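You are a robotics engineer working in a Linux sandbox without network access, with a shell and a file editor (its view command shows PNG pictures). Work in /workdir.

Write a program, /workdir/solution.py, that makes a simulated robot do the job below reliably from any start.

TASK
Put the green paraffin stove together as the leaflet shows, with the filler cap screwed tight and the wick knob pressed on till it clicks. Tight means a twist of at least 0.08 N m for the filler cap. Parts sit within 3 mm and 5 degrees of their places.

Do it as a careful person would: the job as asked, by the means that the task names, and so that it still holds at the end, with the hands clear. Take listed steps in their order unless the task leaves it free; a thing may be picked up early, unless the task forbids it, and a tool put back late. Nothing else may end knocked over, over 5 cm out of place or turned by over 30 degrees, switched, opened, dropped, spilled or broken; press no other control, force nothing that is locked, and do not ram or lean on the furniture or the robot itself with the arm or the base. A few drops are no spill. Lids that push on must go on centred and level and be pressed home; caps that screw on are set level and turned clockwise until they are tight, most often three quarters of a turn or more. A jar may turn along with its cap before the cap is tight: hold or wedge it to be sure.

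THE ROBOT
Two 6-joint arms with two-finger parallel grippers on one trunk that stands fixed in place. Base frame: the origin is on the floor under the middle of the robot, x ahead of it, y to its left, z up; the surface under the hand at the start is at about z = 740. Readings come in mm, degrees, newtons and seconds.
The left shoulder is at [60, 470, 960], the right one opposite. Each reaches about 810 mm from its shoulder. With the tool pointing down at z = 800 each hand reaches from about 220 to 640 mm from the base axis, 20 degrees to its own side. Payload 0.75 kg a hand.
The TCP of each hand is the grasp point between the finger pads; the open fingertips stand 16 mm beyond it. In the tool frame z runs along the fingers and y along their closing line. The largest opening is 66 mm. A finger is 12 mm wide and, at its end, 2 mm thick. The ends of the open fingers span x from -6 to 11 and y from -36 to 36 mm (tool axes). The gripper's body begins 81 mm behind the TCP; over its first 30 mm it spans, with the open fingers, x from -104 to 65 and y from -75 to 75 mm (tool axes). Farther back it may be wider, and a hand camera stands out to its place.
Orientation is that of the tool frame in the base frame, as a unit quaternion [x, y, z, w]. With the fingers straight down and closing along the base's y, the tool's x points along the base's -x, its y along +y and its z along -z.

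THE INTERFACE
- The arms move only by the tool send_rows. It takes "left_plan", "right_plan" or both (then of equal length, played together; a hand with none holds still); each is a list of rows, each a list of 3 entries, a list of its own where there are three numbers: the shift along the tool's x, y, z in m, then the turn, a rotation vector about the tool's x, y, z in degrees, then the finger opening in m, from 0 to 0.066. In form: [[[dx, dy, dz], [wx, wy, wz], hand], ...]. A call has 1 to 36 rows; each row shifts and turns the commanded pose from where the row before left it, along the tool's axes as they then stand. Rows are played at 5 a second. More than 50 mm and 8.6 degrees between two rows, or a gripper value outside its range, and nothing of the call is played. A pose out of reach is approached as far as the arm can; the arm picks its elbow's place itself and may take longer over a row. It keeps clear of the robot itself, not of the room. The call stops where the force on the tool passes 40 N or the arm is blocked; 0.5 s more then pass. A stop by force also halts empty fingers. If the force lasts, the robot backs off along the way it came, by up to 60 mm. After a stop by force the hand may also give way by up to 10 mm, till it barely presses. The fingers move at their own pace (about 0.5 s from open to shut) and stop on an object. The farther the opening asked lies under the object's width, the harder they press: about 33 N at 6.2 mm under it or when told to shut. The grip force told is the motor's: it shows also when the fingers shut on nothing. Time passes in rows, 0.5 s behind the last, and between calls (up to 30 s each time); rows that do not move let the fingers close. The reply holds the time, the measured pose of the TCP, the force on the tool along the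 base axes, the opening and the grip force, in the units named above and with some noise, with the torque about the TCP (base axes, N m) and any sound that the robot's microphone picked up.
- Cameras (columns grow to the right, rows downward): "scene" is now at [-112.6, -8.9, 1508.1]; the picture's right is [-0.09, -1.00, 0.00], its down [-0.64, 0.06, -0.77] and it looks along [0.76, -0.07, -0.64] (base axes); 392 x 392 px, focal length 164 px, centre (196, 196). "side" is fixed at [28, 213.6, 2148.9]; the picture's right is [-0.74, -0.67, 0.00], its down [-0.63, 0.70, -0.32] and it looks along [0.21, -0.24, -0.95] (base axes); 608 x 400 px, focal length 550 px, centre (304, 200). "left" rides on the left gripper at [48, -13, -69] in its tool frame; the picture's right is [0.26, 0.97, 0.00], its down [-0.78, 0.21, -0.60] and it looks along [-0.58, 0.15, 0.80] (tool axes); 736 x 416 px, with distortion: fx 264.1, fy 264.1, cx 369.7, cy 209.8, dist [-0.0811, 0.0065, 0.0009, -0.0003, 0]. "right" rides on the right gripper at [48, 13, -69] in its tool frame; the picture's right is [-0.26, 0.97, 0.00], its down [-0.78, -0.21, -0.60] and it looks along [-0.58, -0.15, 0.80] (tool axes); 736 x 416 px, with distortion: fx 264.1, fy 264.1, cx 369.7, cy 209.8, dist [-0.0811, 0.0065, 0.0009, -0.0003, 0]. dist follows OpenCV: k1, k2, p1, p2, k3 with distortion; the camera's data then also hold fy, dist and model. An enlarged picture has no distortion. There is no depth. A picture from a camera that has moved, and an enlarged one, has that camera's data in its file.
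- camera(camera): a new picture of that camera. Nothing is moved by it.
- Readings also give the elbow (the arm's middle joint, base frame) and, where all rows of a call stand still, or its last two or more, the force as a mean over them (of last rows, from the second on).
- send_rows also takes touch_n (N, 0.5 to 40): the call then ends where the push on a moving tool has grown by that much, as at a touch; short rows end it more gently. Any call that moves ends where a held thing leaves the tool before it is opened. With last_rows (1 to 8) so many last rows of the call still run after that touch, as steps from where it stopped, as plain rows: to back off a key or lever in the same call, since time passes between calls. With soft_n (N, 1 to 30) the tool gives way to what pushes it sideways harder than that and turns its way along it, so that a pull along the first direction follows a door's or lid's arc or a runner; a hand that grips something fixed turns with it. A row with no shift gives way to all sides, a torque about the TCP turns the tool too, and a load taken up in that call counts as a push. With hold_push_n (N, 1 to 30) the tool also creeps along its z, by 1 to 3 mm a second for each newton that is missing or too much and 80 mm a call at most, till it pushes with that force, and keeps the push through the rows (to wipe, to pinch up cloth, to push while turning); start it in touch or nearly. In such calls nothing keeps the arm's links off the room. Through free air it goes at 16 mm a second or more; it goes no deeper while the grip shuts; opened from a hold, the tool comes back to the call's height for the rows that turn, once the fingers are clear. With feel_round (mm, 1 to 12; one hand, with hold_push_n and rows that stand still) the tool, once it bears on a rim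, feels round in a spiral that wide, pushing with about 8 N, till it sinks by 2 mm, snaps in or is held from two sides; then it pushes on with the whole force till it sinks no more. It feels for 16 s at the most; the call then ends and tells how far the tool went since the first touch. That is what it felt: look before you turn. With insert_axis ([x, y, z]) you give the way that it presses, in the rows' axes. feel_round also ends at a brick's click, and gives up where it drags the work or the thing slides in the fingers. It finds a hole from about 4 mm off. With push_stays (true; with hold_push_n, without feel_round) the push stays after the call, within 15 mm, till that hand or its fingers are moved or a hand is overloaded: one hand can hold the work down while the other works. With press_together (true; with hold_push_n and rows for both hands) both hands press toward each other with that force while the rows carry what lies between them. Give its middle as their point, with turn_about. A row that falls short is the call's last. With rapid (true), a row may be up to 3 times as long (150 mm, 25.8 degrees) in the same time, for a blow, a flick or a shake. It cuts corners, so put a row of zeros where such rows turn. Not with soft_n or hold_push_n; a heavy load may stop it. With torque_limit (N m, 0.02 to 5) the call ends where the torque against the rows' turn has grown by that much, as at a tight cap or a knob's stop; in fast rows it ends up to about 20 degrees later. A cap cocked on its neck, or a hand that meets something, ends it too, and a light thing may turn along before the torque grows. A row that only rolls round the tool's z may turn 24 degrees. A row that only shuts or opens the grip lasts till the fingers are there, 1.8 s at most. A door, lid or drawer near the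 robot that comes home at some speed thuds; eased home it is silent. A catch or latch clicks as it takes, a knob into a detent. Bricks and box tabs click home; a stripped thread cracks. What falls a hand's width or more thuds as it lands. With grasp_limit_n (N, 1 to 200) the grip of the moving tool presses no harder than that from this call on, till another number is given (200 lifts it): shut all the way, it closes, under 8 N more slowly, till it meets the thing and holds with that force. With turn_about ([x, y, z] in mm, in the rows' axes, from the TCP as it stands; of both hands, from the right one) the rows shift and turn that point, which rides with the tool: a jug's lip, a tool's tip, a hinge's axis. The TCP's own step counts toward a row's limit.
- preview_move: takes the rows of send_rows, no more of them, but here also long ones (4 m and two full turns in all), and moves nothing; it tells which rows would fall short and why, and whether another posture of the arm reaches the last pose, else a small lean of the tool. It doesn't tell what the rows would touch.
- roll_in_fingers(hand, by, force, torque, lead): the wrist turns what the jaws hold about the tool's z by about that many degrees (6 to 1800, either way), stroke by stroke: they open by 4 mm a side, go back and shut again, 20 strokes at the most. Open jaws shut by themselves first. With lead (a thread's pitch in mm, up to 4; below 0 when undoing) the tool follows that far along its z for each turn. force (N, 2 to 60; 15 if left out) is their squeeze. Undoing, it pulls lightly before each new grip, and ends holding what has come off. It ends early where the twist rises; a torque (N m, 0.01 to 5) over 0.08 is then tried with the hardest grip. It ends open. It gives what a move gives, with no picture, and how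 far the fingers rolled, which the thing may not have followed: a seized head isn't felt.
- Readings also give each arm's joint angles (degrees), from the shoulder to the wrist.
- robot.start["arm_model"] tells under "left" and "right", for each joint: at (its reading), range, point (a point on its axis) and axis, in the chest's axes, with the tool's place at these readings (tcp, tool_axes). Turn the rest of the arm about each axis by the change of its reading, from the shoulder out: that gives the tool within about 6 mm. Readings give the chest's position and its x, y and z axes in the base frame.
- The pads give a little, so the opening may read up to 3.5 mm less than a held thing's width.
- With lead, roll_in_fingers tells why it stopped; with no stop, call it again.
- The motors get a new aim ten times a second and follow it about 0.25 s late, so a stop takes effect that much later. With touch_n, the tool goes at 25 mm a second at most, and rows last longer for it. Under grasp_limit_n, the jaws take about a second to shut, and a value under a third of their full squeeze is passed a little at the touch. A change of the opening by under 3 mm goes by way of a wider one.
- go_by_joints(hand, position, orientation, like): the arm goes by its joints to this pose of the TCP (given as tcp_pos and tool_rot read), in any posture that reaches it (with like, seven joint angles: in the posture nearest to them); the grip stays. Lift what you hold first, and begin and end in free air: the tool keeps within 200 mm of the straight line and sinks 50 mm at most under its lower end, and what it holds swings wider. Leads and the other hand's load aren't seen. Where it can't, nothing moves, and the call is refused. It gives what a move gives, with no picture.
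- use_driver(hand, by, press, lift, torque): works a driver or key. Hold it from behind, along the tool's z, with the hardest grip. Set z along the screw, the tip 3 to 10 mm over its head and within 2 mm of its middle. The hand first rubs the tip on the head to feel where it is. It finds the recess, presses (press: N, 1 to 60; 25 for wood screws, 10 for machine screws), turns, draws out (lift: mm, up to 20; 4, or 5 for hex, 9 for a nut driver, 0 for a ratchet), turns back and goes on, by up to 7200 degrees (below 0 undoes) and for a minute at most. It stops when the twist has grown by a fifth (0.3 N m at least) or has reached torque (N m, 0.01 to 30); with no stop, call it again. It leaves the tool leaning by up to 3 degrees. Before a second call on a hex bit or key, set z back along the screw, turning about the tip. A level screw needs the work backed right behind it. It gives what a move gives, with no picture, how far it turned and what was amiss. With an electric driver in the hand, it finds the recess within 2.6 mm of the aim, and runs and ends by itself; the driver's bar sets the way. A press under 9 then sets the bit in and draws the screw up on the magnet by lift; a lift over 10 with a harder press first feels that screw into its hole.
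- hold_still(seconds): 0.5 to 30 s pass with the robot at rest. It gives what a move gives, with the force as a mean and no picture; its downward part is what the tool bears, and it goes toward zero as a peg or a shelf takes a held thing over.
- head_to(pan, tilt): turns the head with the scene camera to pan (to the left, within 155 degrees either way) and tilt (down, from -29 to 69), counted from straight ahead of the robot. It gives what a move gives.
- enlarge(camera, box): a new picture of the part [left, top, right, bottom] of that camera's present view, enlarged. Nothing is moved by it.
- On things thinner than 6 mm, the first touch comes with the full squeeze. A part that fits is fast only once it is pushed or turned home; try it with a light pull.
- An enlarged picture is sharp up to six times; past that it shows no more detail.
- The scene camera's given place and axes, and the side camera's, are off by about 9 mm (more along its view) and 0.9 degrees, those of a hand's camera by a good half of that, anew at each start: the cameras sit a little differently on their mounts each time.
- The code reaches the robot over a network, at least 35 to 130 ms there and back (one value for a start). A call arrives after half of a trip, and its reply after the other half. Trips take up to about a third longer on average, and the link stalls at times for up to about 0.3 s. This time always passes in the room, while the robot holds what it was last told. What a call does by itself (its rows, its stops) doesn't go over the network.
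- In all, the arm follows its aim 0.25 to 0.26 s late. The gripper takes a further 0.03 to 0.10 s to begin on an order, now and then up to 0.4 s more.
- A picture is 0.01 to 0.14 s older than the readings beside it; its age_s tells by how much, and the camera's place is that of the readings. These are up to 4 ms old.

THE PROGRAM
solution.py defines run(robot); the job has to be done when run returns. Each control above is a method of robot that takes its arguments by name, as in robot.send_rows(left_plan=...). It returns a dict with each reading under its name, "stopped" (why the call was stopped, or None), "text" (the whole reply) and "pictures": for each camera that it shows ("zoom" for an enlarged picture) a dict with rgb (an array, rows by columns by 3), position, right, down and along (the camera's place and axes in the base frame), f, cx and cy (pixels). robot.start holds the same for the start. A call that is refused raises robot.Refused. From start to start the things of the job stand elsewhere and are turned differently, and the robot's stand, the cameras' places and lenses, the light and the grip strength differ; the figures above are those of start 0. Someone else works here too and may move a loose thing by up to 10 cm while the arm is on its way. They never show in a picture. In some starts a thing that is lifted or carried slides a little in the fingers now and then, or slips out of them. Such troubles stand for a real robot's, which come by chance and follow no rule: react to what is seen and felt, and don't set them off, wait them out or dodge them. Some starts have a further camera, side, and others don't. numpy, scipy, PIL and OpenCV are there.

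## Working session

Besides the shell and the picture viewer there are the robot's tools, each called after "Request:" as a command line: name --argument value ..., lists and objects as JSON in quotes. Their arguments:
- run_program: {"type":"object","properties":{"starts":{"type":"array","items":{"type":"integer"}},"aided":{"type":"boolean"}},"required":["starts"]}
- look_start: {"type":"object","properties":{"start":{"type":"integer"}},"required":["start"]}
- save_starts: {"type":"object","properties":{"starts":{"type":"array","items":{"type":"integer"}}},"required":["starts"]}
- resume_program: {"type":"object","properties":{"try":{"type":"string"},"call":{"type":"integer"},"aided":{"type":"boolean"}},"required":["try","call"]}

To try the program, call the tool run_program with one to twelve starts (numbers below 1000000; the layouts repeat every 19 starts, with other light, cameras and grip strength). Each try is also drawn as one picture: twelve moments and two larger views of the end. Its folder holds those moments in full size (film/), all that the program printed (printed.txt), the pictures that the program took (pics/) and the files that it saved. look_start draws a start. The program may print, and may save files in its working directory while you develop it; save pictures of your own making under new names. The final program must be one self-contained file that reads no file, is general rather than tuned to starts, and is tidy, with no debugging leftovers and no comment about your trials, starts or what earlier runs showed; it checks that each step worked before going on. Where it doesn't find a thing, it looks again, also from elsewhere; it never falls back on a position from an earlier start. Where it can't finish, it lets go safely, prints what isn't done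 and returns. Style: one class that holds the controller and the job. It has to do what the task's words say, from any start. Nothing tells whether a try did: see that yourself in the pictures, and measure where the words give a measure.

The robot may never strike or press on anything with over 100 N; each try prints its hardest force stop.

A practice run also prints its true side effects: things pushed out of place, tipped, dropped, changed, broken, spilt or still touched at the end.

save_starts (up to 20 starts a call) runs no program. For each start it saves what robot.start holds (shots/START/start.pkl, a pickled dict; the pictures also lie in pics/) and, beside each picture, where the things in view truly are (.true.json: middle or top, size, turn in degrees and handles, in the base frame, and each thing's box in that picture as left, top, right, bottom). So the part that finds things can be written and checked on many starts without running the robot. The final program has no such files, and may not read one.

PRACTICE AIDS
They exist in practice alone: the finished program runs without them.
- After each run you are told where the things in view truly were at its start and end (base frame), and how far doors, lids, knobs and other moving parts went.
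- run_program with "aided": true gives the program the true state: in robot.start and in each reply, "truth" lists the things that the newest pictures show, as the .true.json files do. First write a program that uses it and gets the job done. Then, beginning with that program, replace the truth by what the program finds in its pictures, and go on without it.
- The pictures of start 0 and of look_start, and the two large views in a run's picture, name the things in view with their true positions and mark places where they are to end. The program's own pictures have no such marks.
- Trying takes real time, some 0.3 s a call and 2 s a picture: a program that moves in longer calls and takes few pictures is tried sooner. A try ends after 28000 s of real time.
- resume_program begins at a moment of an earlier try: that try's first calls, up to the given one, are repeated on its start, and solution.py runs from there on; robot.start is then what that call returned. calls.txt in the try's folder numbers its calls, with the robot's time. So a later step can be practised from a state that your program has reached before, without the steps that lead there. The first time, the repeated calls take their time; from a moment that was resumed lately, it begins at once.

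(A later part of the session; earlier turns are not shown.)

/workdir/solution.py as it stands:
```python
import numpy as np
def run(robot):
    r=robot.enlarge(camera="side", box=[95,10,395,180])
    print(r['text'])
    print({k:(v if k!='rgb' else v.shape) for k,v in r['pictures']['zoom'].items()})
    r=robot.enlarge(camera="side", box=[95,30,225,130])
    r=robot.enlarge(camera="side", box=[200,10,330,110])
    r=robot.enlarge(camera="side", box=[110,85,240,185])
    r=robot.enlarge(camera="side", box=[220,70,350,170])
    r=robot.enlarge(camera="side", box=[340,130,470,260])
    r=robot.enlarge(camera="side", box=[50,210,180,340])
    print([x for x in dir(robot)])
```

View /workdir/tmp/a.png

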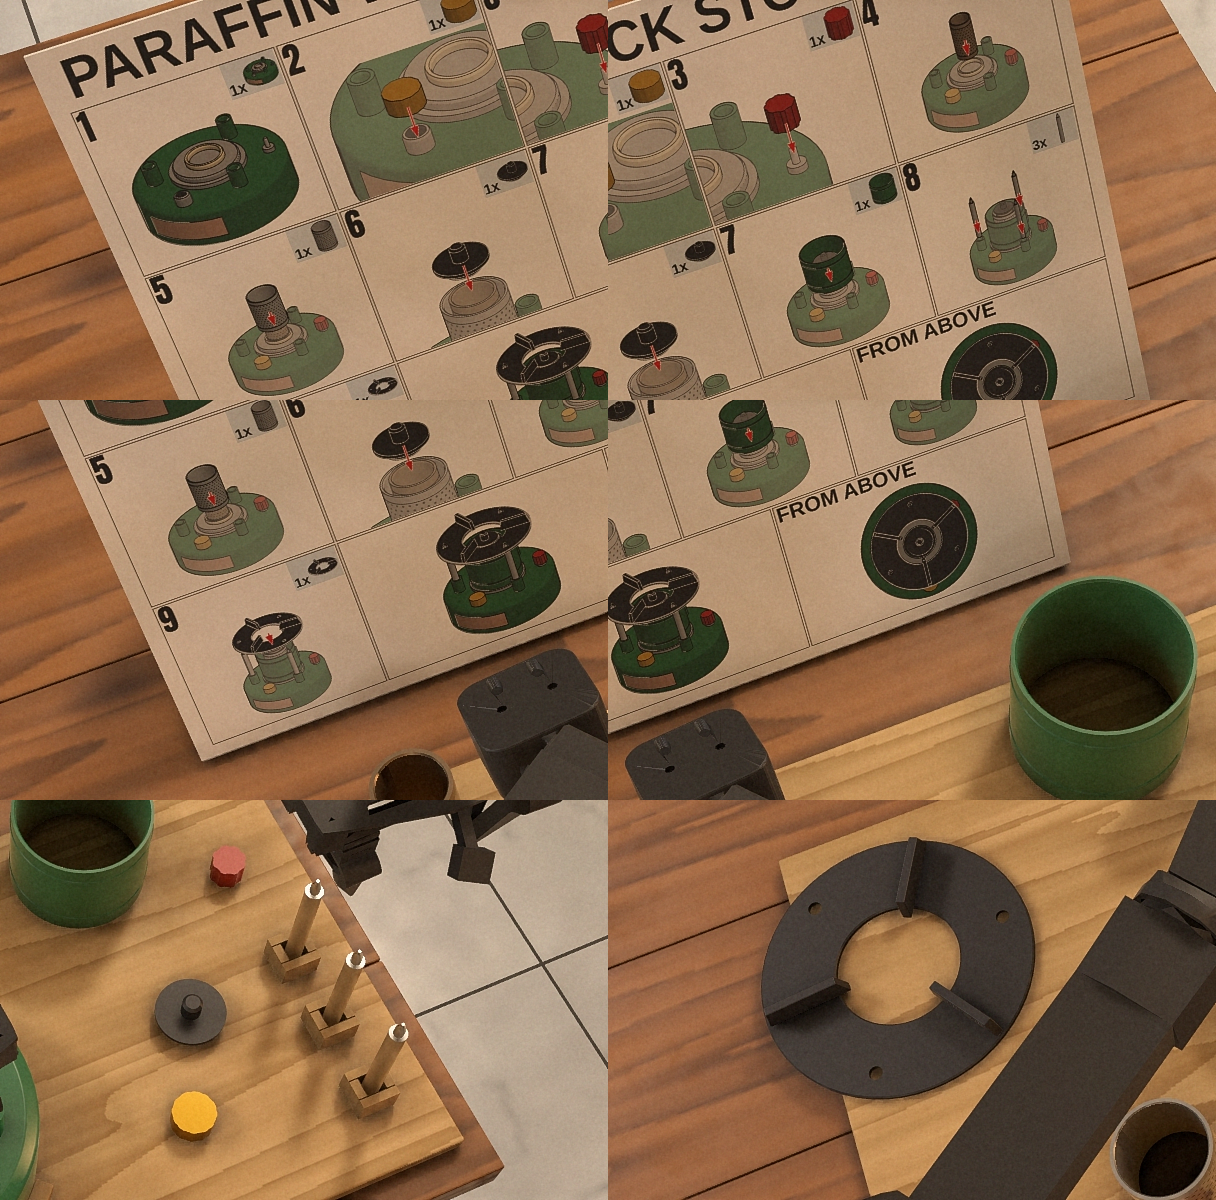

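```bash
cd /workdir; mkdir -p dev; cat > dev/base.py <<'EOF'
import numpy as np, pickle, cv2
from scipy.spatial.transform import Rotation as Rot
np.set_printoptions(precision=2, suppress=True, linewidth=160)
def Rz(a): return Rot.from_euler('z',a,degrees=True).as_matrix()
def Ry(a): return Rot.from_euler('y',a,degrees=True).as_matrix()
def Rx(a): return Rot.from_euler('x',a,degrees=True).as_matrix()
DOWN=np.diag([-1.,1,-1])
def tool(yaw,lean=0):
    # yaw: direction in which the camera looks; lean>0: fingers point that way too
    return Rz(yaw)@Ry(-lean)@DOWN
class Dev:
    def __init__(s,robot):
        s.r=robot; s.last=robot.start; s.log=[]; s.n=0
        s.cmd={h:s.pose(h) for h in('left','right')}
        s.grip={h:0.066 for h in('left','right')}
    def pose(s,h):
        return np.array(s.last[h+'_tcp_pos'],float),Rot.from_quat(s.last[h+'_tool_rot']).as_matrix()
    def note(s,r,tag):
        if 'left_tcp_pos' in r: s.last=r
        s.log.append((tag,{k:v for k,v in r.items()}))
        return r
    def rows(s,h,p,R,step=30,turn=7,grip=None):
        p0,R0=s.cmd[h]; g=s.grip[h] if grip is None else grip
        w=Rot.from_matrix(R0.T@R).as_rotvec()
        n=int(max(1,np.ceil(np.linalg.norm(p-p0)/step),np.ceil(np.degrees(np.linalg.norm(w))/turn)))
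        out=[];Rk=R0
        for k in range(n):
            out.append([(Rk.T@(p-p0)/n/1000).tolist(),np.degrees(w/n).tolist(),g])
            Rk=Rk@Rot.from_rotvec(w/n).as_matrix()
        return out
    def go(s,h,p,R=None,step=30,turn=7,still=2,**kw):
        p=np.array(p,float); R=s.cmd[h][1] if R is None else R
        rows=s.rows(h,p,R,step,turn)+[[[0,0,0],[0,0,0],s.grip[h]]]*still
        for i in range(0,len(rows),36):
            r=s.note(s.r.send_rows(**{h+'_plan':rows[i:i+36]},**kw),'go')
        s.cmd[h]=(p,R)
        q,Q=s.pose(h)
        print('go',h,p,'err',q-p,np.degrees(Rot.from_matrix(Q@R.T).as_rotvec()),'F',r[h+'_force'],'j',r[h+'_joint angles'],r['stopped'] or '',list(r.get('pictures',{})))
        return r
    def zoom(s,cam,box):
        r=s.r.enlarge(camera=cam,box=[int(b) for b in box]); r['state']={k:v for k,v in s.last.items() if k not in('pictures','text')}; r['cam']=cam
        return s.note(r,'zoom')
    def cam(s,cam):
        r=s.r.camera(camera=cam); r['state']={k:v for k,v in s.last.items() if k not in('pictures','text')}; r['cam']=cam
        return s.note(r,'cam')
    def save(s):
        pickle.dump(s.log,open('log.pkl','wb'))
EOF
cat dev/base.py - > solution.py <<'EOF'
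def run(robot):
    d=Dev(robot)
    r=d.go('left',[380,70,950],tool(0))
    print(r['text']); print(list(r))
    r=d.cam('left'); print(r['text']); print(list(r))
    r=d.go('left',[380,70,950],tool(0))
    r=d.go('left',[380,70,950],tool(0))
    r=d.go('left',[330,70,900],tool(0))
    r=d.cam('left')
    r=d.zoom('left',[200,0,560,300]); print(r['text']); print(list(r))
    for yaw in (-45,-90,-135,-180):
        c=np.array([425,70,0])+Rz(yaw)@np.array([-125,0,870])
        if yaw<-100: c=np.array([425,70,0])+Rz(yaw)@np.array([-60,0,900])
        d.go('left',c+[0,0,40],tool(yaw))
        d.go('left',c,tool(yaw))
        d.cam('left')
    d.save()
EOF
```

```text
(no output)
```

Request:
run_program --starts '[3]' --aided true

```text
start 3: the program ran to its end; ended at 21 s after 19 calls; force stops 0; side effects: none; picture: runs/003_start3/film.png
truly, at the start (base frame, mm): narrow burner sleeve middle [570.0, 147.0, 791.0], turned 177.0 degrees; wide burner sleeve middle [307.0, 249.0, 789.0], turned 1.0 degrees; flame spreader middle [429.0, -161.0, 764.0], turned 108.0 degrees; heat shield middle [567.0, -140.0, 791.0], turned 171.0 degrees; stove post middle [330.0, -245.0, 808.0], turned -90.0 degrees; stove post middle [385.0, -245.0, 808.0], turned -90.0 degrees; stove post middle [440.0, -245.0, 808.0], turned -90.0 degrees; pot support middle [509.0, 374.0, 763.0], turned -56.0 degrees; filler cap middle [360.0, -129.0, 759.0], turned 96.0 degrees; wick knob middle [521.0, -236.0, 761.0], turned 94.0 degrees; stove tank middle [425.0, 70.0, 796.0], turned -90.0 degrees; stove work board middle [445.0, 70.0, 756.0], turned -90.0 degrees
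truly, at the end (base frame, mm): narrow burner sleeve middle [570.0, 147.0, 791.0], turned 177.0 degrees; wide burner sleeve middle [307.0, 249.0, 789.0], turned 1.0 degrees; flame spreader middle [429.0, -161.0, 764.0], turned 108.0 degrees; heat shield middle [567.0, -140.0, 791.0], turned 171.0 degrees; stove post middle [330.0, -245.0, 808.0], turned -90.0 degrees; stove post middle [385.0, -245.0, 808.0], turned -90.0 degrees; stove post middle [440.0, -245.0, 808.0], turned -90.0 degrees; pot support middle [509.0, 374.0, 763.0], turned -56.0 degrees; filler cap middle [360.0, -129.0, 759.0], turned 96.0 degrees; wick knob middle [521.0, -236.0, 761.0], turned 94.0 degrees; stove tank middle [425.0, 70.0, 796.0], turned -90.0 degrees; stove work board middle [445.0, 70.0, 756.0], turned -90.0 degrees; stove leaflet middle [773.0, 36.0, 873.0], turned -90.0 degrees
e: 0.0
right_joint angles: [40.2, 6.1, 0.0, 83.9, 0.1, 90.7, 40.1]
right_elbow: [129.0, -410.8, 1252.1]
left joints allow a turn about the tool's z of: [220.0, -120.0]
chest position: [0.0, 0.1, 960.0]
chest axes: [[1.0, 0.0, 0.0], [0.0, 1.0, 0.0], [0.0, 0.0, 1.0]]
head pan, tilt: [11.0, 45.7]
['stopped', 'text', 'time_s', 'left_tcp_pos', 'left_tool_rot', 'left_force', 'left_mean force', 'left_ft_torque', 'left_gripper_width', 'left_grasp_force', 'left_joint angles', 'left_elbow', 'right_tcp_pos', 'right_tool_rot', 'right_force', 'right_mean force', 'right_ft_torque', 'right_gripper_width', 'right_grasp_force', 'right_joint angles', 'right_elbow', "left joints allow a turn about the tool's z of", 'chest position', 'chest axes', 'head pan, tilt', 'truth', 'pictures']
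taken
['stopped', 'text', 'taken', 'truth', 'pictures', 'state', 'cam']
go left [380.  70. 950.] err [-1.  -0.3  3.8] [0.   0.34 0.  ] F [-8.0, 10.0, -1.1] j [51.4, 33.1, 0.0, 61.8, 0.2, 85.3, 51.3]  []
go left [380.  70. 950.] err [-0.8 -0.4  3.8] [0.   0.23 0.  ] F [-7.9, 9.4, -1.5] j [51.4, 33.1, 0.0, 61.8, 0.2, 85.3, 51.3]  []
go left [330.  70. 900.] err [  1.3  -0.7 -12.8] [1.03 1.03 0.  ] F [9.7, -13.6, -1.2] j [55.8, 31.1, 0.0, 78.3, 0.3, 72.1, 55.7]  []
1.26 times; it has an f, cx and cy of its own
['stopped', 'text', '1.26 times; it has an f, cx and cy of its own', 'truth', 'pictures', 'state', 'cam']
go left [336.61 158.39 910.  ] err [ 0.19  0.21 -7.5 ] [ 0.56  0.76 -0.03] F [9.4, -9.1, -1.0] j [48.3, 17.7, 0.0, 97.1, 0.2, 66.3, 3.2]  []
go left [336.61 158.39 870.  ] err [ 1.29 -2.49  7.5 ] [-0.84 -0.52 -0.03] F [1.0, -1.5, 3.2] j [48.4, 19.1, 0.0, 100.3, 0.2, 59.7, 3.3]  []
go left [425. 195. 910.] err [-2.3 -0.3  2.1] [-0.41 -0.24  0.16] F [-11.2, 8.0, -1.7] j [37.1, 22.9, 0.0, 86.8, 0.2, 69.9, -52.9]  []
go left [425. 195. 870.] err [-0.3 -2.2  7.2] [-0.65 -0.49 -0.  ] F [2.3, -2.2, 3.1] j [37.2, 25.7, 0.0, 89.4, 0.2, 64.1, -52.9]  []
go left [467.43 112.43 940.  ] err [0.87 1.97 4.4 ] [-0.36 -0.03  0.54] F [-14.8, 13.6, -3.4] j [41.0, 40.6, 0.0, 50.4, 0.2, 88.7, -93.5]  []
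go left [467.43 112.43 900.  ] err [-0.23 -1.43  6.6 ] [-0.53 -0.22  0.18] F [2.7, -2.5, 4.5] j [41.3, 41.5, 0.0, 56.0, 0.2, 81.9, -93.6]  []
go left [485.  70. 940.] err [-0.4  4.8  4.1] [-0.8  -0.34  3.55] F [-3.4, 3.9, 0.5] j [42.8, 59.9, 0.0, 13.8, 0.3, 105.5, -133.5]  []
go left [485.  70. 900.] err [ -5.7   7.5 -14.6] [0.8  1.26 3.32] F [-6.7, 8.1, -4.3] j [43.0, 54.8, 0.0, 35.1, 0.2, 91.5, -133.7]  []
```

```bash
cd /workdir; head -30 runs/003_start3/printed.txt | cut -c1-200; ls runs/003_start3/pics | grep png; cat > dev/mont.py <<'EOF'
import sys,glob
from PIL import Image, ImageDraw
def mont(fs,cols,out='tmp/a.png',scale=1.0,label=True):
    ims=[Image.open(f).convert('RGB') if isinstance(f,str) else Image.fromarray(f) for f in fs]
    ims=[i.resize((int(i.width*scale),int(i.height*scale)),Image.LANCZOS) for i in ims]
    w=max(i.width for i in ims);h=max(i.height for i in ims)
    W=Image.new('RGB',(w*cols,h*((len(ims)+cols-1)//cols)))
    for k,i in enumerate(ims):
        if label and isinstance(fs[k],str): ImageDraw.Draw(i).text((2,2),fs[k].split('/')[-1],fill=(255,255,0))
        W.paste(i,((k%cols)*w,(k//cols)*h))
    W.save(out)
if __name__=='__main__':
    mont(sys.argv[3:],int(sys.argv[1]),scale=float(sys.argv[2]))
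EOF
python3 dev/mont.py 2 1 $(ls runs/003_start3/pics/*.png | tail -6)
```

```text
go left [380.  70. 950.] err [-1.2 -0.1  3.7] [0.11 0.34 0.  ] F [-9.3, 11.5, -1.9] j [51.4, 33.0, 0.0, 61.9, 0.2, 85.3, 51.3]  []
time_s: 1.6
left_tcp_pos: [378.8, 69.9, 953.7]
left_tool_rot: [0.0, 1.0, 0.001, -0.003]
left_force: [-9.3, 11.5, -1.9]
left_mean force: [-9.69, 11.22, -2.37]
left_ft_torque: [0.23, 0.08, 0.05]
left_gripper_width: 66.1
left_grasp_force: 0.1
left_joint angles: [51.4, 33.0, 0.0, 61.9, 0.2, 85.3, 51.3]
left_elbow: [193.0, 302.9, 1179.0]
right_tcp_pos: [356.5, -218.6, 1052.8]
right_tool_rot: [-0.001, 1.0, -0.003, -0.004]
right_force: [-0.4, 0.8, 0.5]
right_mean force: [0.52, 0.56, 0.54]
right_ft_torque: [0.0, 0.04, 0.02]
right_gripper_width: 66.1
right_grasp_force: 0.0
right_joint angles: [40.2, 6.1, 0.0, 83.9, 0.1, 90.7, 40.1]
right_elbow: [129.0, -410.8, 1252.1]
left joints allow a turn about the tool's z of: [220.0, -120.0]
chest position: [0.0, 0.1, 960.0]
chest axes: [[1.0, 0.0, 0.0], [0.0, 1.0, 0.0], [0.0, 0.0, 1.0]]
head pan, tilt: [11.0, 45.7]
['stopped', 'text', 'time_s', 'left_tcp_pos', 'left_tool_rot', 'left_force', 'left_mean force', 'left_ft_torque', 'left_gripper_width', 'left_grasp_force', 'left_joint angles', 'left_elbow', 'right_tc
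taken
['stopped', 'text', 'taken', 'truth', 'pictures', 'state', 'cam']
go left [380.  70. 950.] err [-1.  -0.3  3.8] [0.   0.34 0.  ] F [-8.0, 10.0, -1.1] j [51.4, 33.1, 0.0, 61.8, 0.2, 85.3, 51.3]  []
go left [380.  70. 950.] err [-0.8 -0.4  3.8] [0.   0.23 0.  ] F [-7.9, 9.4, -1.5] j [51.4, 33.1, 0.0, 61.8, 0.2, 85.3, 51.3]  []
go left [330.  70. 900.] err [  1.3  -0.7 -12.8] [1.03 1.03 0.  ] F [9.7, -13.6, -1.2] j [55.8, 31.1, 0.0, 78.3, 0.3, 72.1, 55.7]  []
000_left.png
000_right.png
000_scene.png
000_side.png
002_left.png
007_left.png
008_zoom.png
011_left.png
015_left.png
019_left.png
022_left.png
```

View /workdir/tmp/a.png

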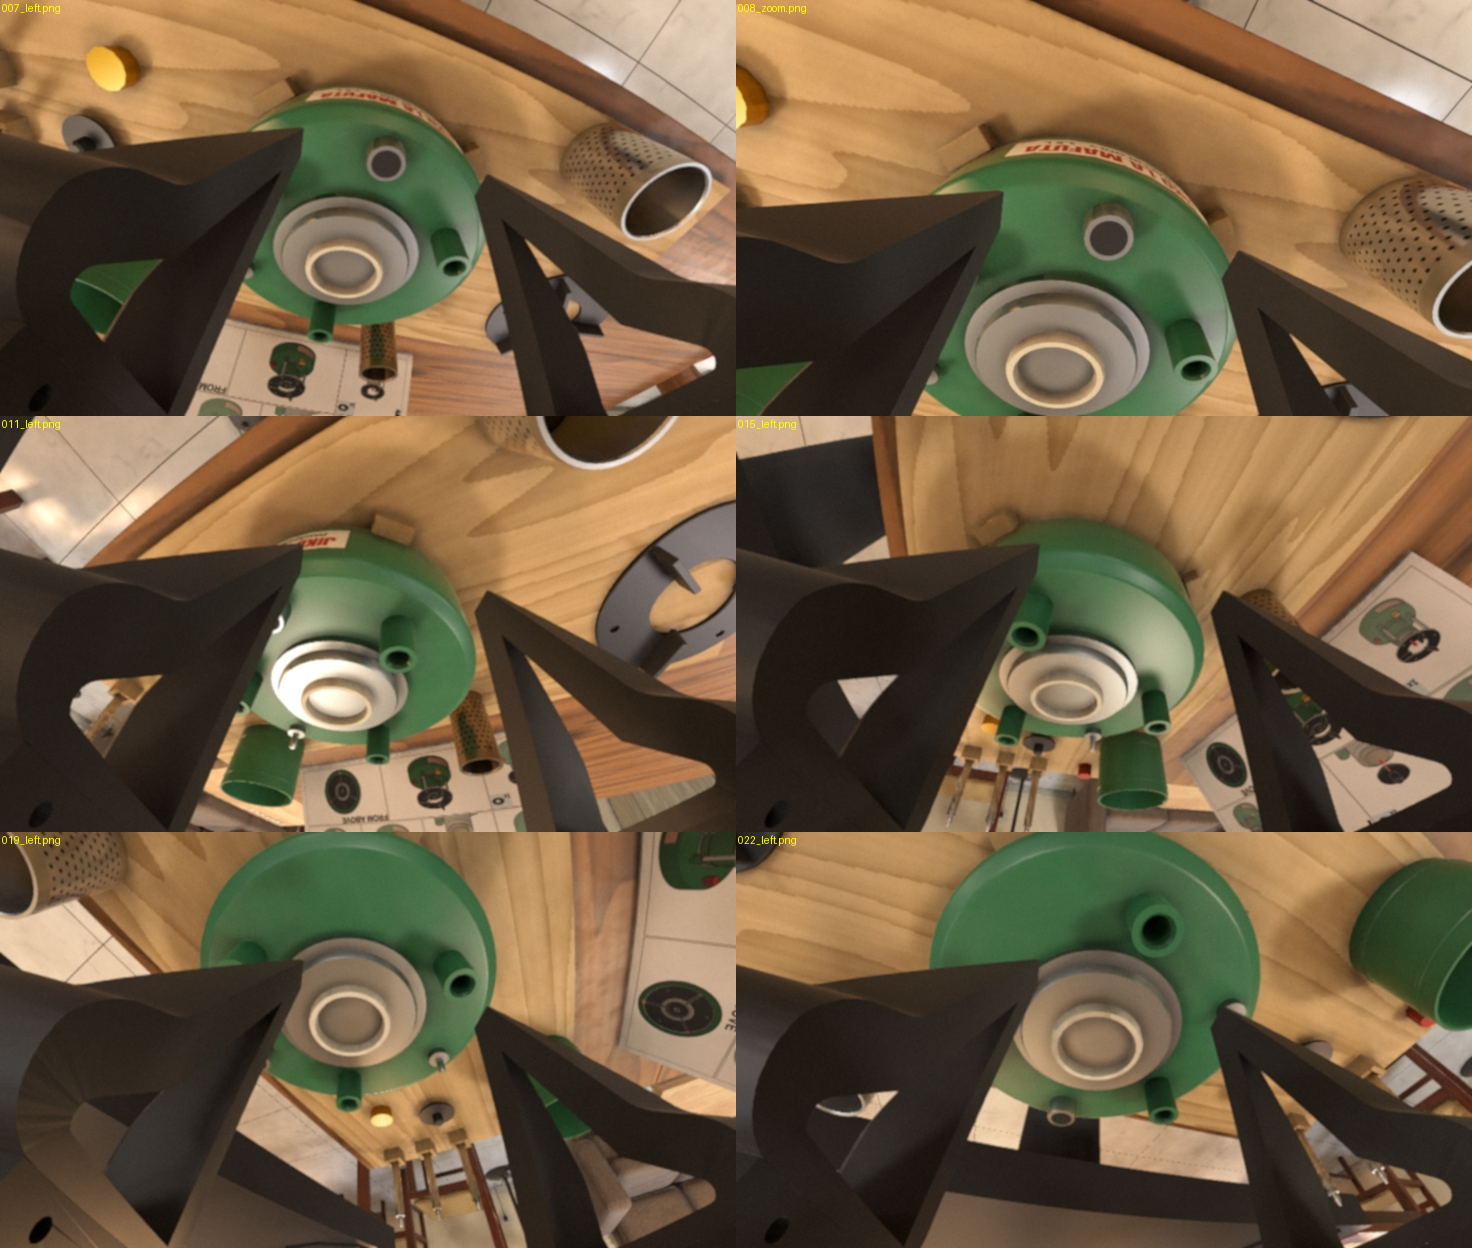

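```bash
cd /workdir; cat >> dev/base.py <<'EOF'
CAMP={'left':np.array([48,-13,-69.]),'right':np.array([48,13,-69.])}
CAMR={'left':np.array([[0.26,0.97,0],[-0.78,0.21,-0.60],[-0.58,0.15,0.80]]),'right':np.array([[-0.26,0.97,0],[-0.78,-0.21,-0.60],[-0.58,-0.15,0.80]])}
def proj_nom(d,h,P):
    p,R=d.pose(h); c=CAMR[h]@(R.T@(np.array(P)-p)-CAMP[h]); pic=d.r.start['pictures'][h]
    x=c[:2]/c[2]; r2=x@x; k=pic['dist']; x=x*(1+k[0]*r2+k[1]*r2*r2)
    return np.array([pic['f']*x[0]+pic['cx'],pic['f']*x[1]+pic['cy']])
def zoom_at(d,h,P,z):
    u=proj_nom(d,h,P); w,hh=368/z,208/z
    u=np.clip(u,[w,hh],[736-w,416-hh])
    return d.zoom(h,[u[0]-w,u[1]-hh,u[0]+w,u[1]+hh])
def view_pose(h,P,yaw,lean,dist,up=0):
    R=tool(yaw,lean); a=CAMR[h][2]-up*CAMR[h][1]; a=a/np.linalg.norm(a)
    return np.array(P)-R@(CAMP[h]+a*dist),R
EOF
cat dev/base.py - > solution.py <<'EOF'
def run(robot):
    d=Dev(robot)
    T=np.array([425,70,820.])
    for yaw,lean,dist in [(0,0,230),(0,-20,230),(-45,0,200),(-45,20,230),(-90,0,210),(-90,-20,230),(-135,0,230),(-170,-25,220),(-200,-35,230),(45,0,220),(90,-20,220)]:
        p,R=view_pose('left',T,yaw,lean,dist,0.25)
        d.go('left',p,R)
        zoom_at(d,'left',T,1.5)
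        zoom_at(d,'left',T+[0,0,12],3.5)
        if yaw in(-90,-135,-170): zoom_at(d,'left',T+[45,-75,5],5)
        if yaw in(0,45): zoom_at(d,'left',T+[-75,0,0],5)
    d.save()
EOF
```

```text
(no output)
```

Request:
run_program --starts '[3]'

```text
start 3: the program ran to its end; ended at 25 s after 40 calls; force stops 0; side effects: none; picture: runs/004_start3/film.png
truly, at the start (base frame, mm): narrow burner sleeve middle [570.0, 147.0, 791.0], turned 177.0 degrees; wide burner sleeve middle [307.0, 249.0, 789.0], turned 1.0 degrees; flame spreader middle [429.0, -161.0, 764.0], turned 108.0 degrees; heat shield middle [567.0, -140.0, 791.0], turned 171.0 degrees; stove post middle [330.0, -245.0, 808.0], turned -90.0 degrees; stove post middle [385.0, -245.0, 808.0], turned -90.0 degrees; stove post middle [440.0, -245.0, 808.0], turned -90.0 degrees; pot support middle [509.0, 374.0, 763.0], turned -56.0 degrees; filler cap middle [360.0, -129.0, 759.0], turned 96.0 degrees; wick knob middle [521.0, -236.0, 761.0], turned 94.0 degrees; stove tank middle [425.0, 70.0, 796.0], turned -90.0 degrees; stove work board middle [445.0, 70.0, 756.0], turned -90.0 degrees
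truly, at the end (base frame, mm): narrow burner sleeve middle [570.0, 147.0, 791.0], turned 177.0 degrees; wide burner sleeve middle [307.0, 249.0, 789.0], turned 1.0 degrees; flame spreader middle [429.0, -161.0, 764.0], turned 108.0 degrees; heat shield middle [567.0, -140.0, 791.0], turned 171.0 degrees; stove post middle [330.0, -245.0, 808.0], turned -90.0 degrees; stove post middle [385.0, -245.0, 808.0], turned -90.0 degrees; stove post middle [440.0, -245.0, 808.0], turned -90.0 degrees; pot support middle [509.0, 374.0, 763.0], turned -56.0 degrees; filler cap middle [360.0, -129.0, 759.0], turned 96.0 degrees; wick knob middle [521.0, -236.0, 761.0], turned 94.0 degrees; stove tank middle [425.0, 70.0, 796.0], turned -90.0 degrees; stove work board middle [445.0, 70.0, 756.0], turned -90.0 degrees; stove leaflet middle [773.0, 36.0, 873.0], turned -90.0 degrees
go left [387.    61.22 963.2 ] err [-0.7  -1.22  3.7 ] [-0.34 -0.11  0.  ] F [-11.5, 14.5, -4.5] j [51.4, 35.6, 0.0, 54.9, 0.1, 89.2, 51.4]  []
go left [438.27  61.22 967.56] err [-21.27  -0.52  -0.16] [ 0.   -8.41  0.  ] F [-7.6, 7.9, -1.4] j [45.9, 57.0, 0.0, 15.7, 9.2, 115.2, 49.2]  []
go left [401.86  84.74 935.52] err [-16.66   1.26 -18.82] [ 1.02 -7.13  0.35] F [10.5, -13.4, 0.1] j [52.2, 29.7, 0.0, 75.0, -6.7, 71.9, 9.4]  []
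go left [358.91 123.67 941.57] err [-16.01  -0.77 -20.97] [ 0.82 -7.76  0.2 ] F [7.1, -9.5, -1.7] j [55.2, 8.9, 0.0, 110.3, -16.1, 38.2, 20.0]  []
go left [418.12 100.52 944.75] err [-21.52  -1.22  -1.85] [-0.73 -8.52 -0.16] F [-10.0, 10.6, -2.9] j [50.1, 26.2, 0.0, 75.8, -6.4, 72.1, -38.3]  []
go left [416.22  56.73 967.56] err [-20.22  -2.53   3.74] [-1.47 -9.14  0.03] F [0.6, -0.3, 2.7] j [57.4, 53.5, 0.0, 23.4, -18.8, 113.3, -36.9]  []
go left [445.66 103.08 963.2 ] err [-22.16  -1.28 -14.3 ] [ 1.03 -7.27 -0.25] F [11.0, -12.7, 1.3] j [47.7, 30.8, 0.0, 66.8, -6.2, 78.2, -86.5]  []
go left [398.46  73.27 955.9 ] err [-20.06   1.03 -18.5 ] [ 1.08 -7.55  0.34] F [7.6, -13.4, -1.1] j [62.9, 25.4, 0.0, 84.0, -34.8, 64.5, -93.1]  []
go left [380.07  95.7  959.1 ] err [-21.37  -0.4  -16.8 ] [ 0.73 -7.78 -0.05] F [4.3, -12.6, -1.7] j [63.3, 11.6, 0.0, 108.8, -50.5, 39.8, -103.4]  []
go left [406.31  40.24 953.98] err [-38.21  36.16  -2.18] [-31.56 -12.94  68.39] F [-6.4, 9.1, -1.7] j [57.0, 13.0, 0.0, 100.1, -20.4, 39.0, -175.0]  []
go left [432.83  83.63 957.61] err [-90.23  27.27 -34.51] [-30.31 -13.15  68.15] F [6.1, -8.4, -3.6] j [63.5, 7.8, 0.0, 123.9, -82.7, 28.0, -65.2]  []
```

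```bash
cd /workdir; ls runs/004_start3/pics | grep zoom.png | tr '\n' ' '; python3 dev/mont.py 2 1 $(ls runs/004_start3/pics/*zoom.png | sed -n '1,3p;11,13p;16p;19p')
```

```text
002_zoom.png 003_zoom.png 004_zoom.png 006_zoom.png 007_zoom.png 008_zoom.png 011_zoom.png 012_zoom.png 014_zoom.png 015_zoom.png 017_zoom.png 018_zoom.png 019_zoom.png 022_zoom.png 023_zoom.png 024_zoom.png 026_zoom.png 027_zoom.png 028_zoom.png 031_zoom.png 032_zoom.png 033_zoom.png 035_zoom.png 036_zoom.png 038_zoom.png 039_zoom.png 040_zoom.png 043_zoom.png 044_zoom.png 
```

View /workdir/tmp/a.png

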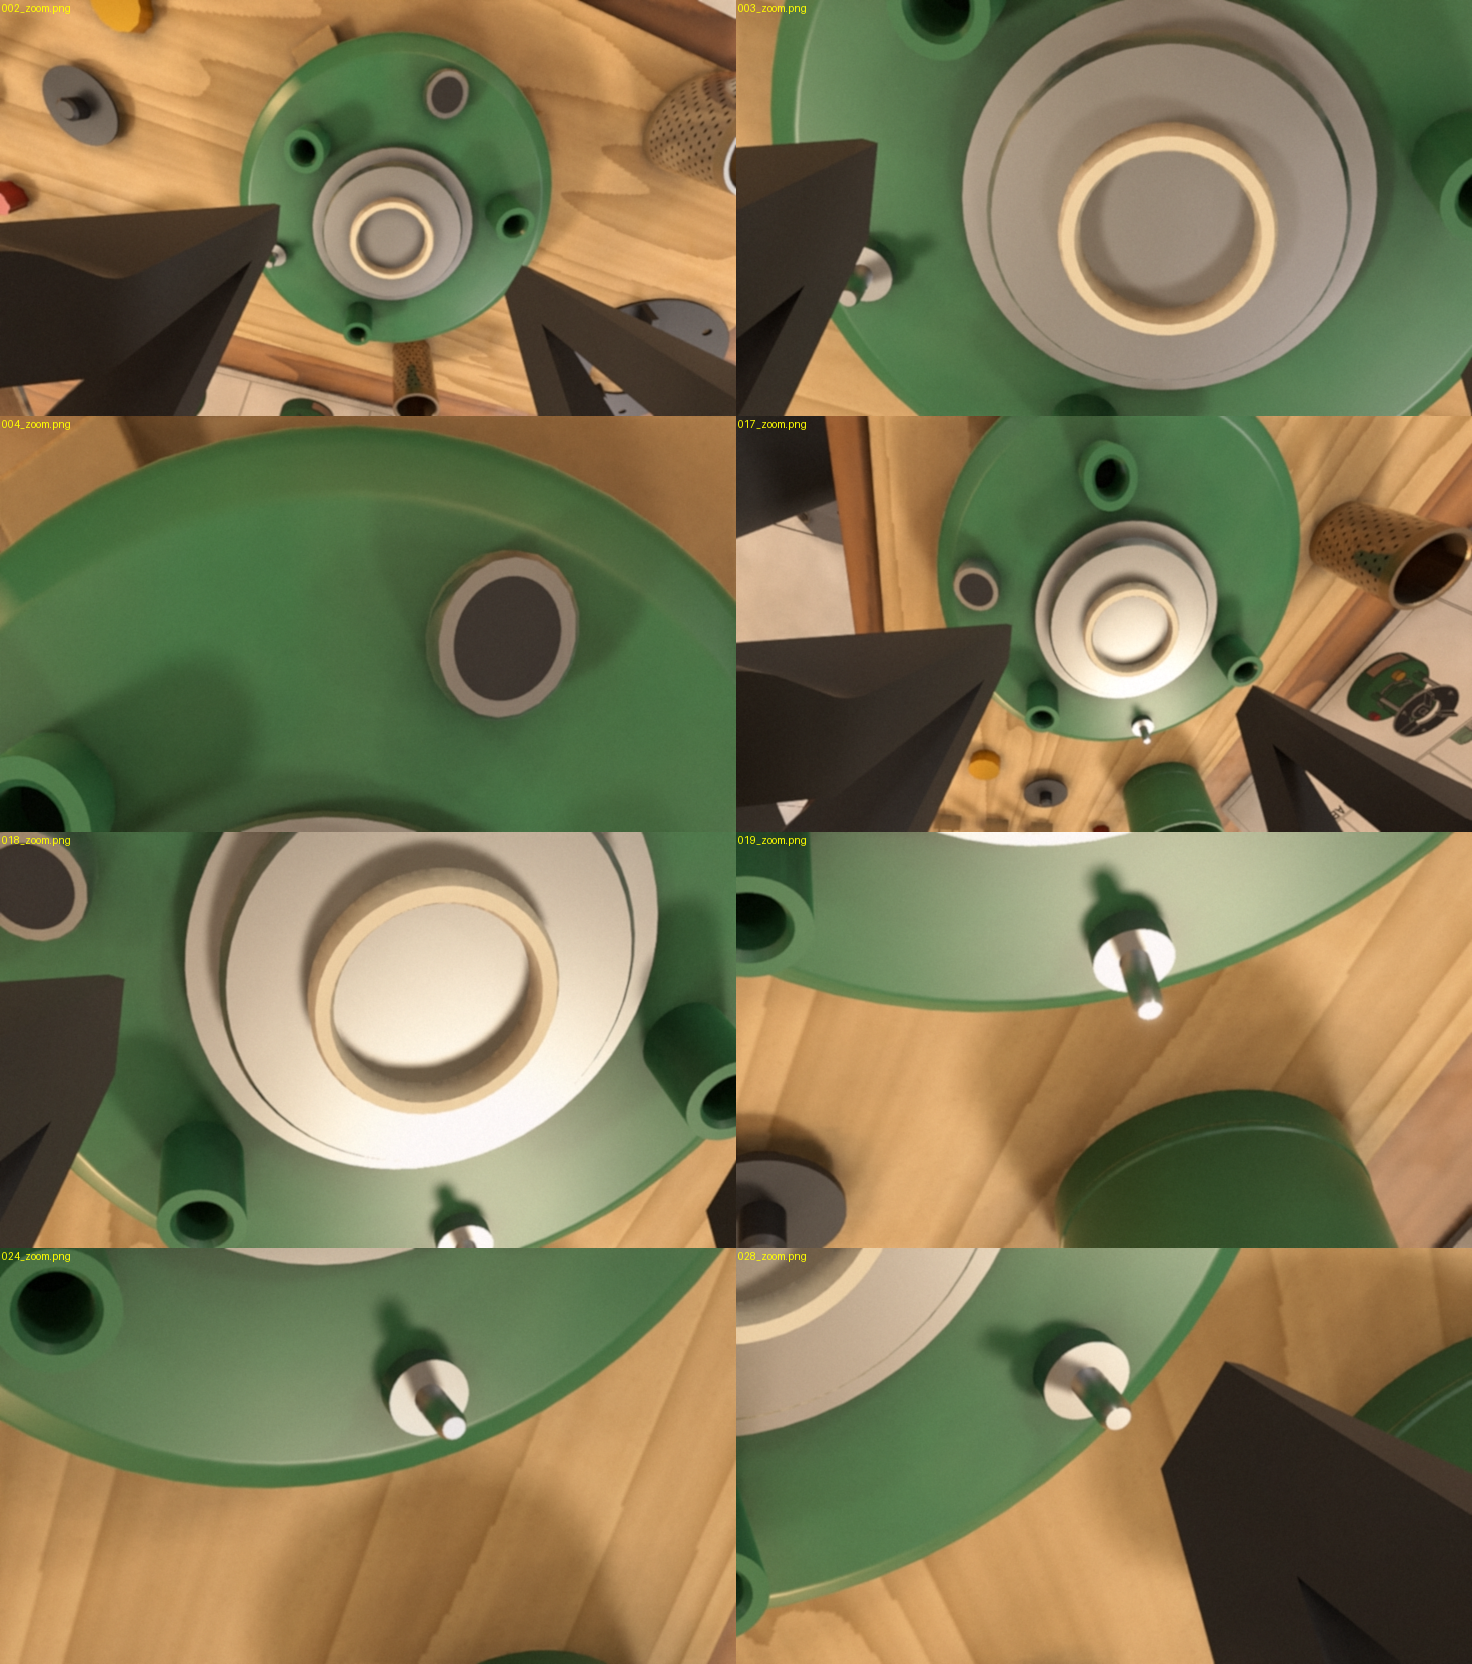

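```bash
cd /workdir; python3 dev/mont.py 3 0.8 $(ls runs/004_start3/pics/{006,011,014,022,026,031,035,038,043}_zoom.png); python3 - <<'EOF'
import pickle,numpy as np
L=pickle.load(open('/workdir/runs/004_start3/log.pkl','rb'))
z=[r for t,r in L if t=='zoom']
for r in z[:4]:
    p=r['pictures']['zoom']; print({k:v for k,v in p.items() if k!='rgb'})
d=pickle.load(open('/workdir/shots/3/start.pkl','rb'));print({k:v for k,v in d['pictures']['left'].items() if k!='rgb'})
EOF
```

```text
{'position': array([ 338.5,   47.8, 1035.5]), 'right': array([-0.2556,  0.9668, -0.006 ]), 'down': array([0.7747, 0.2085, 0.5969]), 'along': array([ 0.5783,  0.1479, -0.8023]), 'f': 342.6, 'cx': 366.7, 'cy': 312.1, 'age_s': 0.034}
{'position': array([ 338.5,   47.8, 1035.5]), 'right': array([-0.2556,  0.9668, -0.006 ]), 'down': array([0.7747, 0.2085, 0.5969]), 'along': array([ 0.5783,  0.1479, -0.8023]), 'f': 892.7, 'cx': 366.6, 'cy': 422.1, 'age_s': 0.038}
{'position': array([ 338.5,   47.8, 1035.5]), 'right': array([-0.2556,  0.9668, -0.006 ]), 'down': array([0.7747, 0.2086, 0.5969]), 'along': array([ 0.5784,  0.1479, -0.8023]), 'f': 1153.2, 'cx': 236.5, 'cy': 953.7, 'age_s': 0.041}
{'position': array([ 384.2,   48.2, 1043.1]), 'right': array([-0.2489,  0.9669,  0.0541]), 'down': array([0.8817, 0.2032, 0.4259]), 'along': array([ 0.4009,  0.1537, -0.9032]), 'f': 342.1, 'cx': 369.4, 'cy': 311.0, 'age_s': 0.019}
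{'position': array([ 293.5,   81.9, 1058.2]), 'right': array([-0.2546,  0.967 ,  0.0112]), 'down': array([0.7812, 0.1988, 0.5918]), 'along': array([ 0.57  ,  0.1594, -0.806 ]), 'f': 264.1, 'cx': 369.7, 'cy': 209.8, 'fy': 264.1, 'dist': array([-0.0811,  0.0065,  0.0009, -0.0003,  0.    ]), 'model': 'radial', 'age_s': 0.025}
```

View /workdir/tmp/a.png

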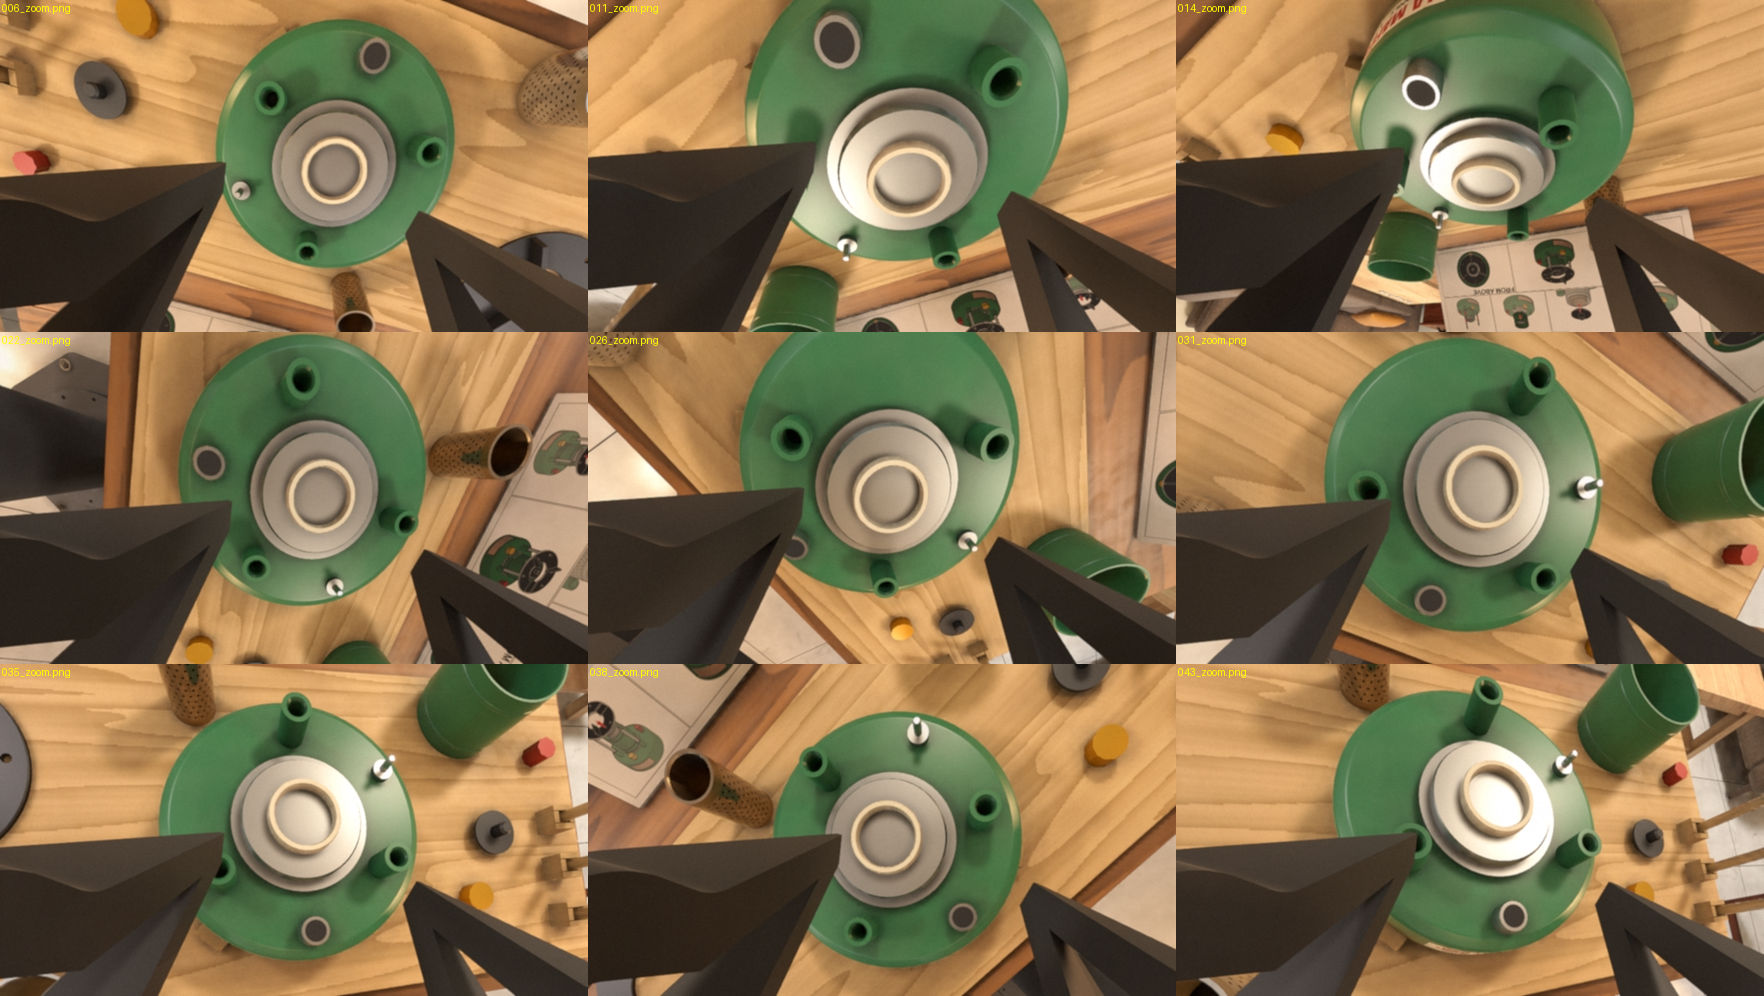

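```bash
cd /workdir; cat > dev/fitlib.py <<'EOF'
import numpy as np, cv2, pickle
from scipy.spatial.transform import Rotation as Rot
from scipy.optimize import least_squares
np.set_printoptions(precision=2, suppress=True, linewidth=170)
def camRt(p): 
    R=np.array([p['right'],p['down'],p['along']]).T
    u,_,vt=np.linalg.svd(R); return u@vt,np.array(p['position'],float)
def project(p,R,t,X):
    c=(X-t)@R; x=c[...,:2]/np.maximum(c[...,2:],1)
    if 'dist' in p:
        k=p['dist']; r2=(x*x).sum(-1,keepdims=True); a,b=x[...,:1],x[...,1:]
        x=x*(1+k[0]*r2+k[1]*r2*r2)+np.concatenate([2*k[2]*a*b+k[3]*(r2+2*a*a),k[2]*(r2+2*b*b)+2*k[3]*a*b],-1)
    return x*p['f']+[p['cx']-0.5,p['cy']-0.5]
def upd(R,t,d): return Rot.from_rotvec(d[:3]).as_matrix()@R,t+d[3:]
def edges(img,u,n,L,step=0.5):
    s=np.arange(-L-1.5,L+1.51,step); tg=np.stack([-n[:,1],n[:,0]],1)
    v=0
    for o in(-1.5,0,1.5):
        P=(u+o*tg)[:,None]+s[None,:,None]*n[:,None]
        v=v+cv2.remap(img,P[...,0].astype('f4'),P[...,1].astype('f4'),cv2.INTER_LINEAR,borderMode=cv2.BORDER_REPLICATE)/3
    k=int(round(1/step)); g=np.linalg.norm(v[:,2*k:]-v[:,:-2*k],axis=2); s=s[k:-k]
    i=np.argmax(g[:,1:-1]*np.exp(-0.5*(s[1:-1]/(L*0.8))**2),1)+1; r=np.arange(len(u))
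    a,b,c=g[r,i-1],g[r,i],g[r,i+1]; ok=(b>=a)&(b>=c)
    off=s[i]+step*np.clip(0.5*(a-c)/np.minimum(a-2*b+c,-1e-6),-1,1)
    h,w=img.shape[:2]; ok&=(u[:,0]>L)&(u[:,0]<w-L)&(u[:,1]>L)&(u[:,1]<h-L)
    return off,b*ok
EOF
cat > dev/tank1.py <<'EOF'
import sys; sys.path.insert(0,'dev')
from fitlib import *
L=pickle.load(open('runs/004_start3/log.pkl','rb'))
groups=[];
for t,r in L:
    if t=='go': 
        if not groups or groups[-1]: groups.append([])
    else: groups[-1].append(r['pictures']['zoom'])
lab={1:((0,0),dict(R=(334,171),S0=(306,251),S1=(430,152),S2=(270,98),N=(375,55),P=(241,190))),
2:((588,0),dict(R=(909,181),S0=(946,260),S1=(1003,81),N=(837,41),P=(847,245))),
3:((1176,0),dict(R=(1486,186),S0=(1518,235),S1=(1557,133),N=(1421,92),P=(1440,216))),
5:((0,332),dict(R=(321,496),S0=(405,523),S1=(302,379),S2=(256,568),N=(209,463),P=(335,587))),
6:((588,332),dict(R=(890,494),S0=(995,443),S1=(791,438),S2=(885,587),N=(793,548),P=(967,541))),
7:((1176,332),dict(R=(1483,487),S0=(1539,375),S1=(1367,490),S2=(1545,579),N=(1430,600),P=(1587,488))),
8:((0,664),dict(R=(304,816),S0=(295,707),S2=(398,857),N=(315,931),P=(383,769))),
9:((588,664),dict(R=(886,836),S0=(814,762),S1=(858,932),S2=(985,805),N=(962,917),P=(918,733))),
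10:((1176,664),dict(R=(1497,797),S0=(1486,692),S2=(1589,843),N=(1513,916),P=(1565,763)))}
names=['R','S0','S1','S2','N','P']; ks=list(lab)
X0=np.array([[0,0,840],[72,0,835],[-36,62,835],[-36,-62,835],[-78,0,825],[40,-70,820.]])+[425,70,0]
def res(x):
    X=x[:18].reshape(6,3); out=[(X[0]-X0[0])*10,[(X[1,1]-70)*10,(X[1,2]-X[2,2])*10,(X[1,2]-X[3,2])*10]]
    for i,k in enumerate(ks):
        p=groups[k][0]; R,t=upd(*camRt(p),x[18+6*i:24+6*i]); o,d=lab[k]
        for nme,u in d.items(): out.append(project(p,R,t,X[names.index(nme)])-(np.array(u)-o)/0.8)
        out.append(x[18+6*i:24+6*i]/[.1,.1,.1,20,20,20])
    return np.concatenate(out)
s=least_squares(res,np.r_[X0.ravel(),np.zeros(6*len(ks))])
print(s.x[:18].reshape(6,3)-[425,70,0],np.std(s.fun))
D=s.x[18:].reshape(-1,6); print(np.c_[np.degrees(D[:,:3]),D[:,3:]])
pickle.dump((groups,{k:upd(*camRt(groups[k][0]),D[i]) for i,k in enumerate(ks)}),open('tmp/t1.pkl','wb'))
EOF
python3 dev/tank1.py
```

```text
[[  0.     0.01 840.  ]
 [ 70.41  -0.01 848.17]
 [-35.67  59.22 848.17]
 [-34.66 -60.55 848.17]
 [-78.96  -0.87 835.06]
 [ 39.96 -68.94 829.77]] 0.4562236081699895
[[ -3.66  -4.74   2.57  -0.7  -16.31  15.23]
 [ -3.98   0.87   3.7   -0.52 -11.7    1.2 ]
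 [ -3.54   1.08   3.8   -1.07 -15.63   4.28]
 [ -1.79  -1.28   1.85 -13.03 -10.    -9.33]
 [ -1.3   -1.77   3.57 -22.88  -7.78   0.76]
 [ -3.13   0.54   2.82 -11.33   7.25  -9.59]
 [ -2.68   1.32   2.76  -5.48   8.52  -8.99]
 [ -3.52  -0.33   3.38  -2.16  11.5   -1.96]
 [ -0.86   2.45   2.8   -3.55   5.78  -8.22]]
```

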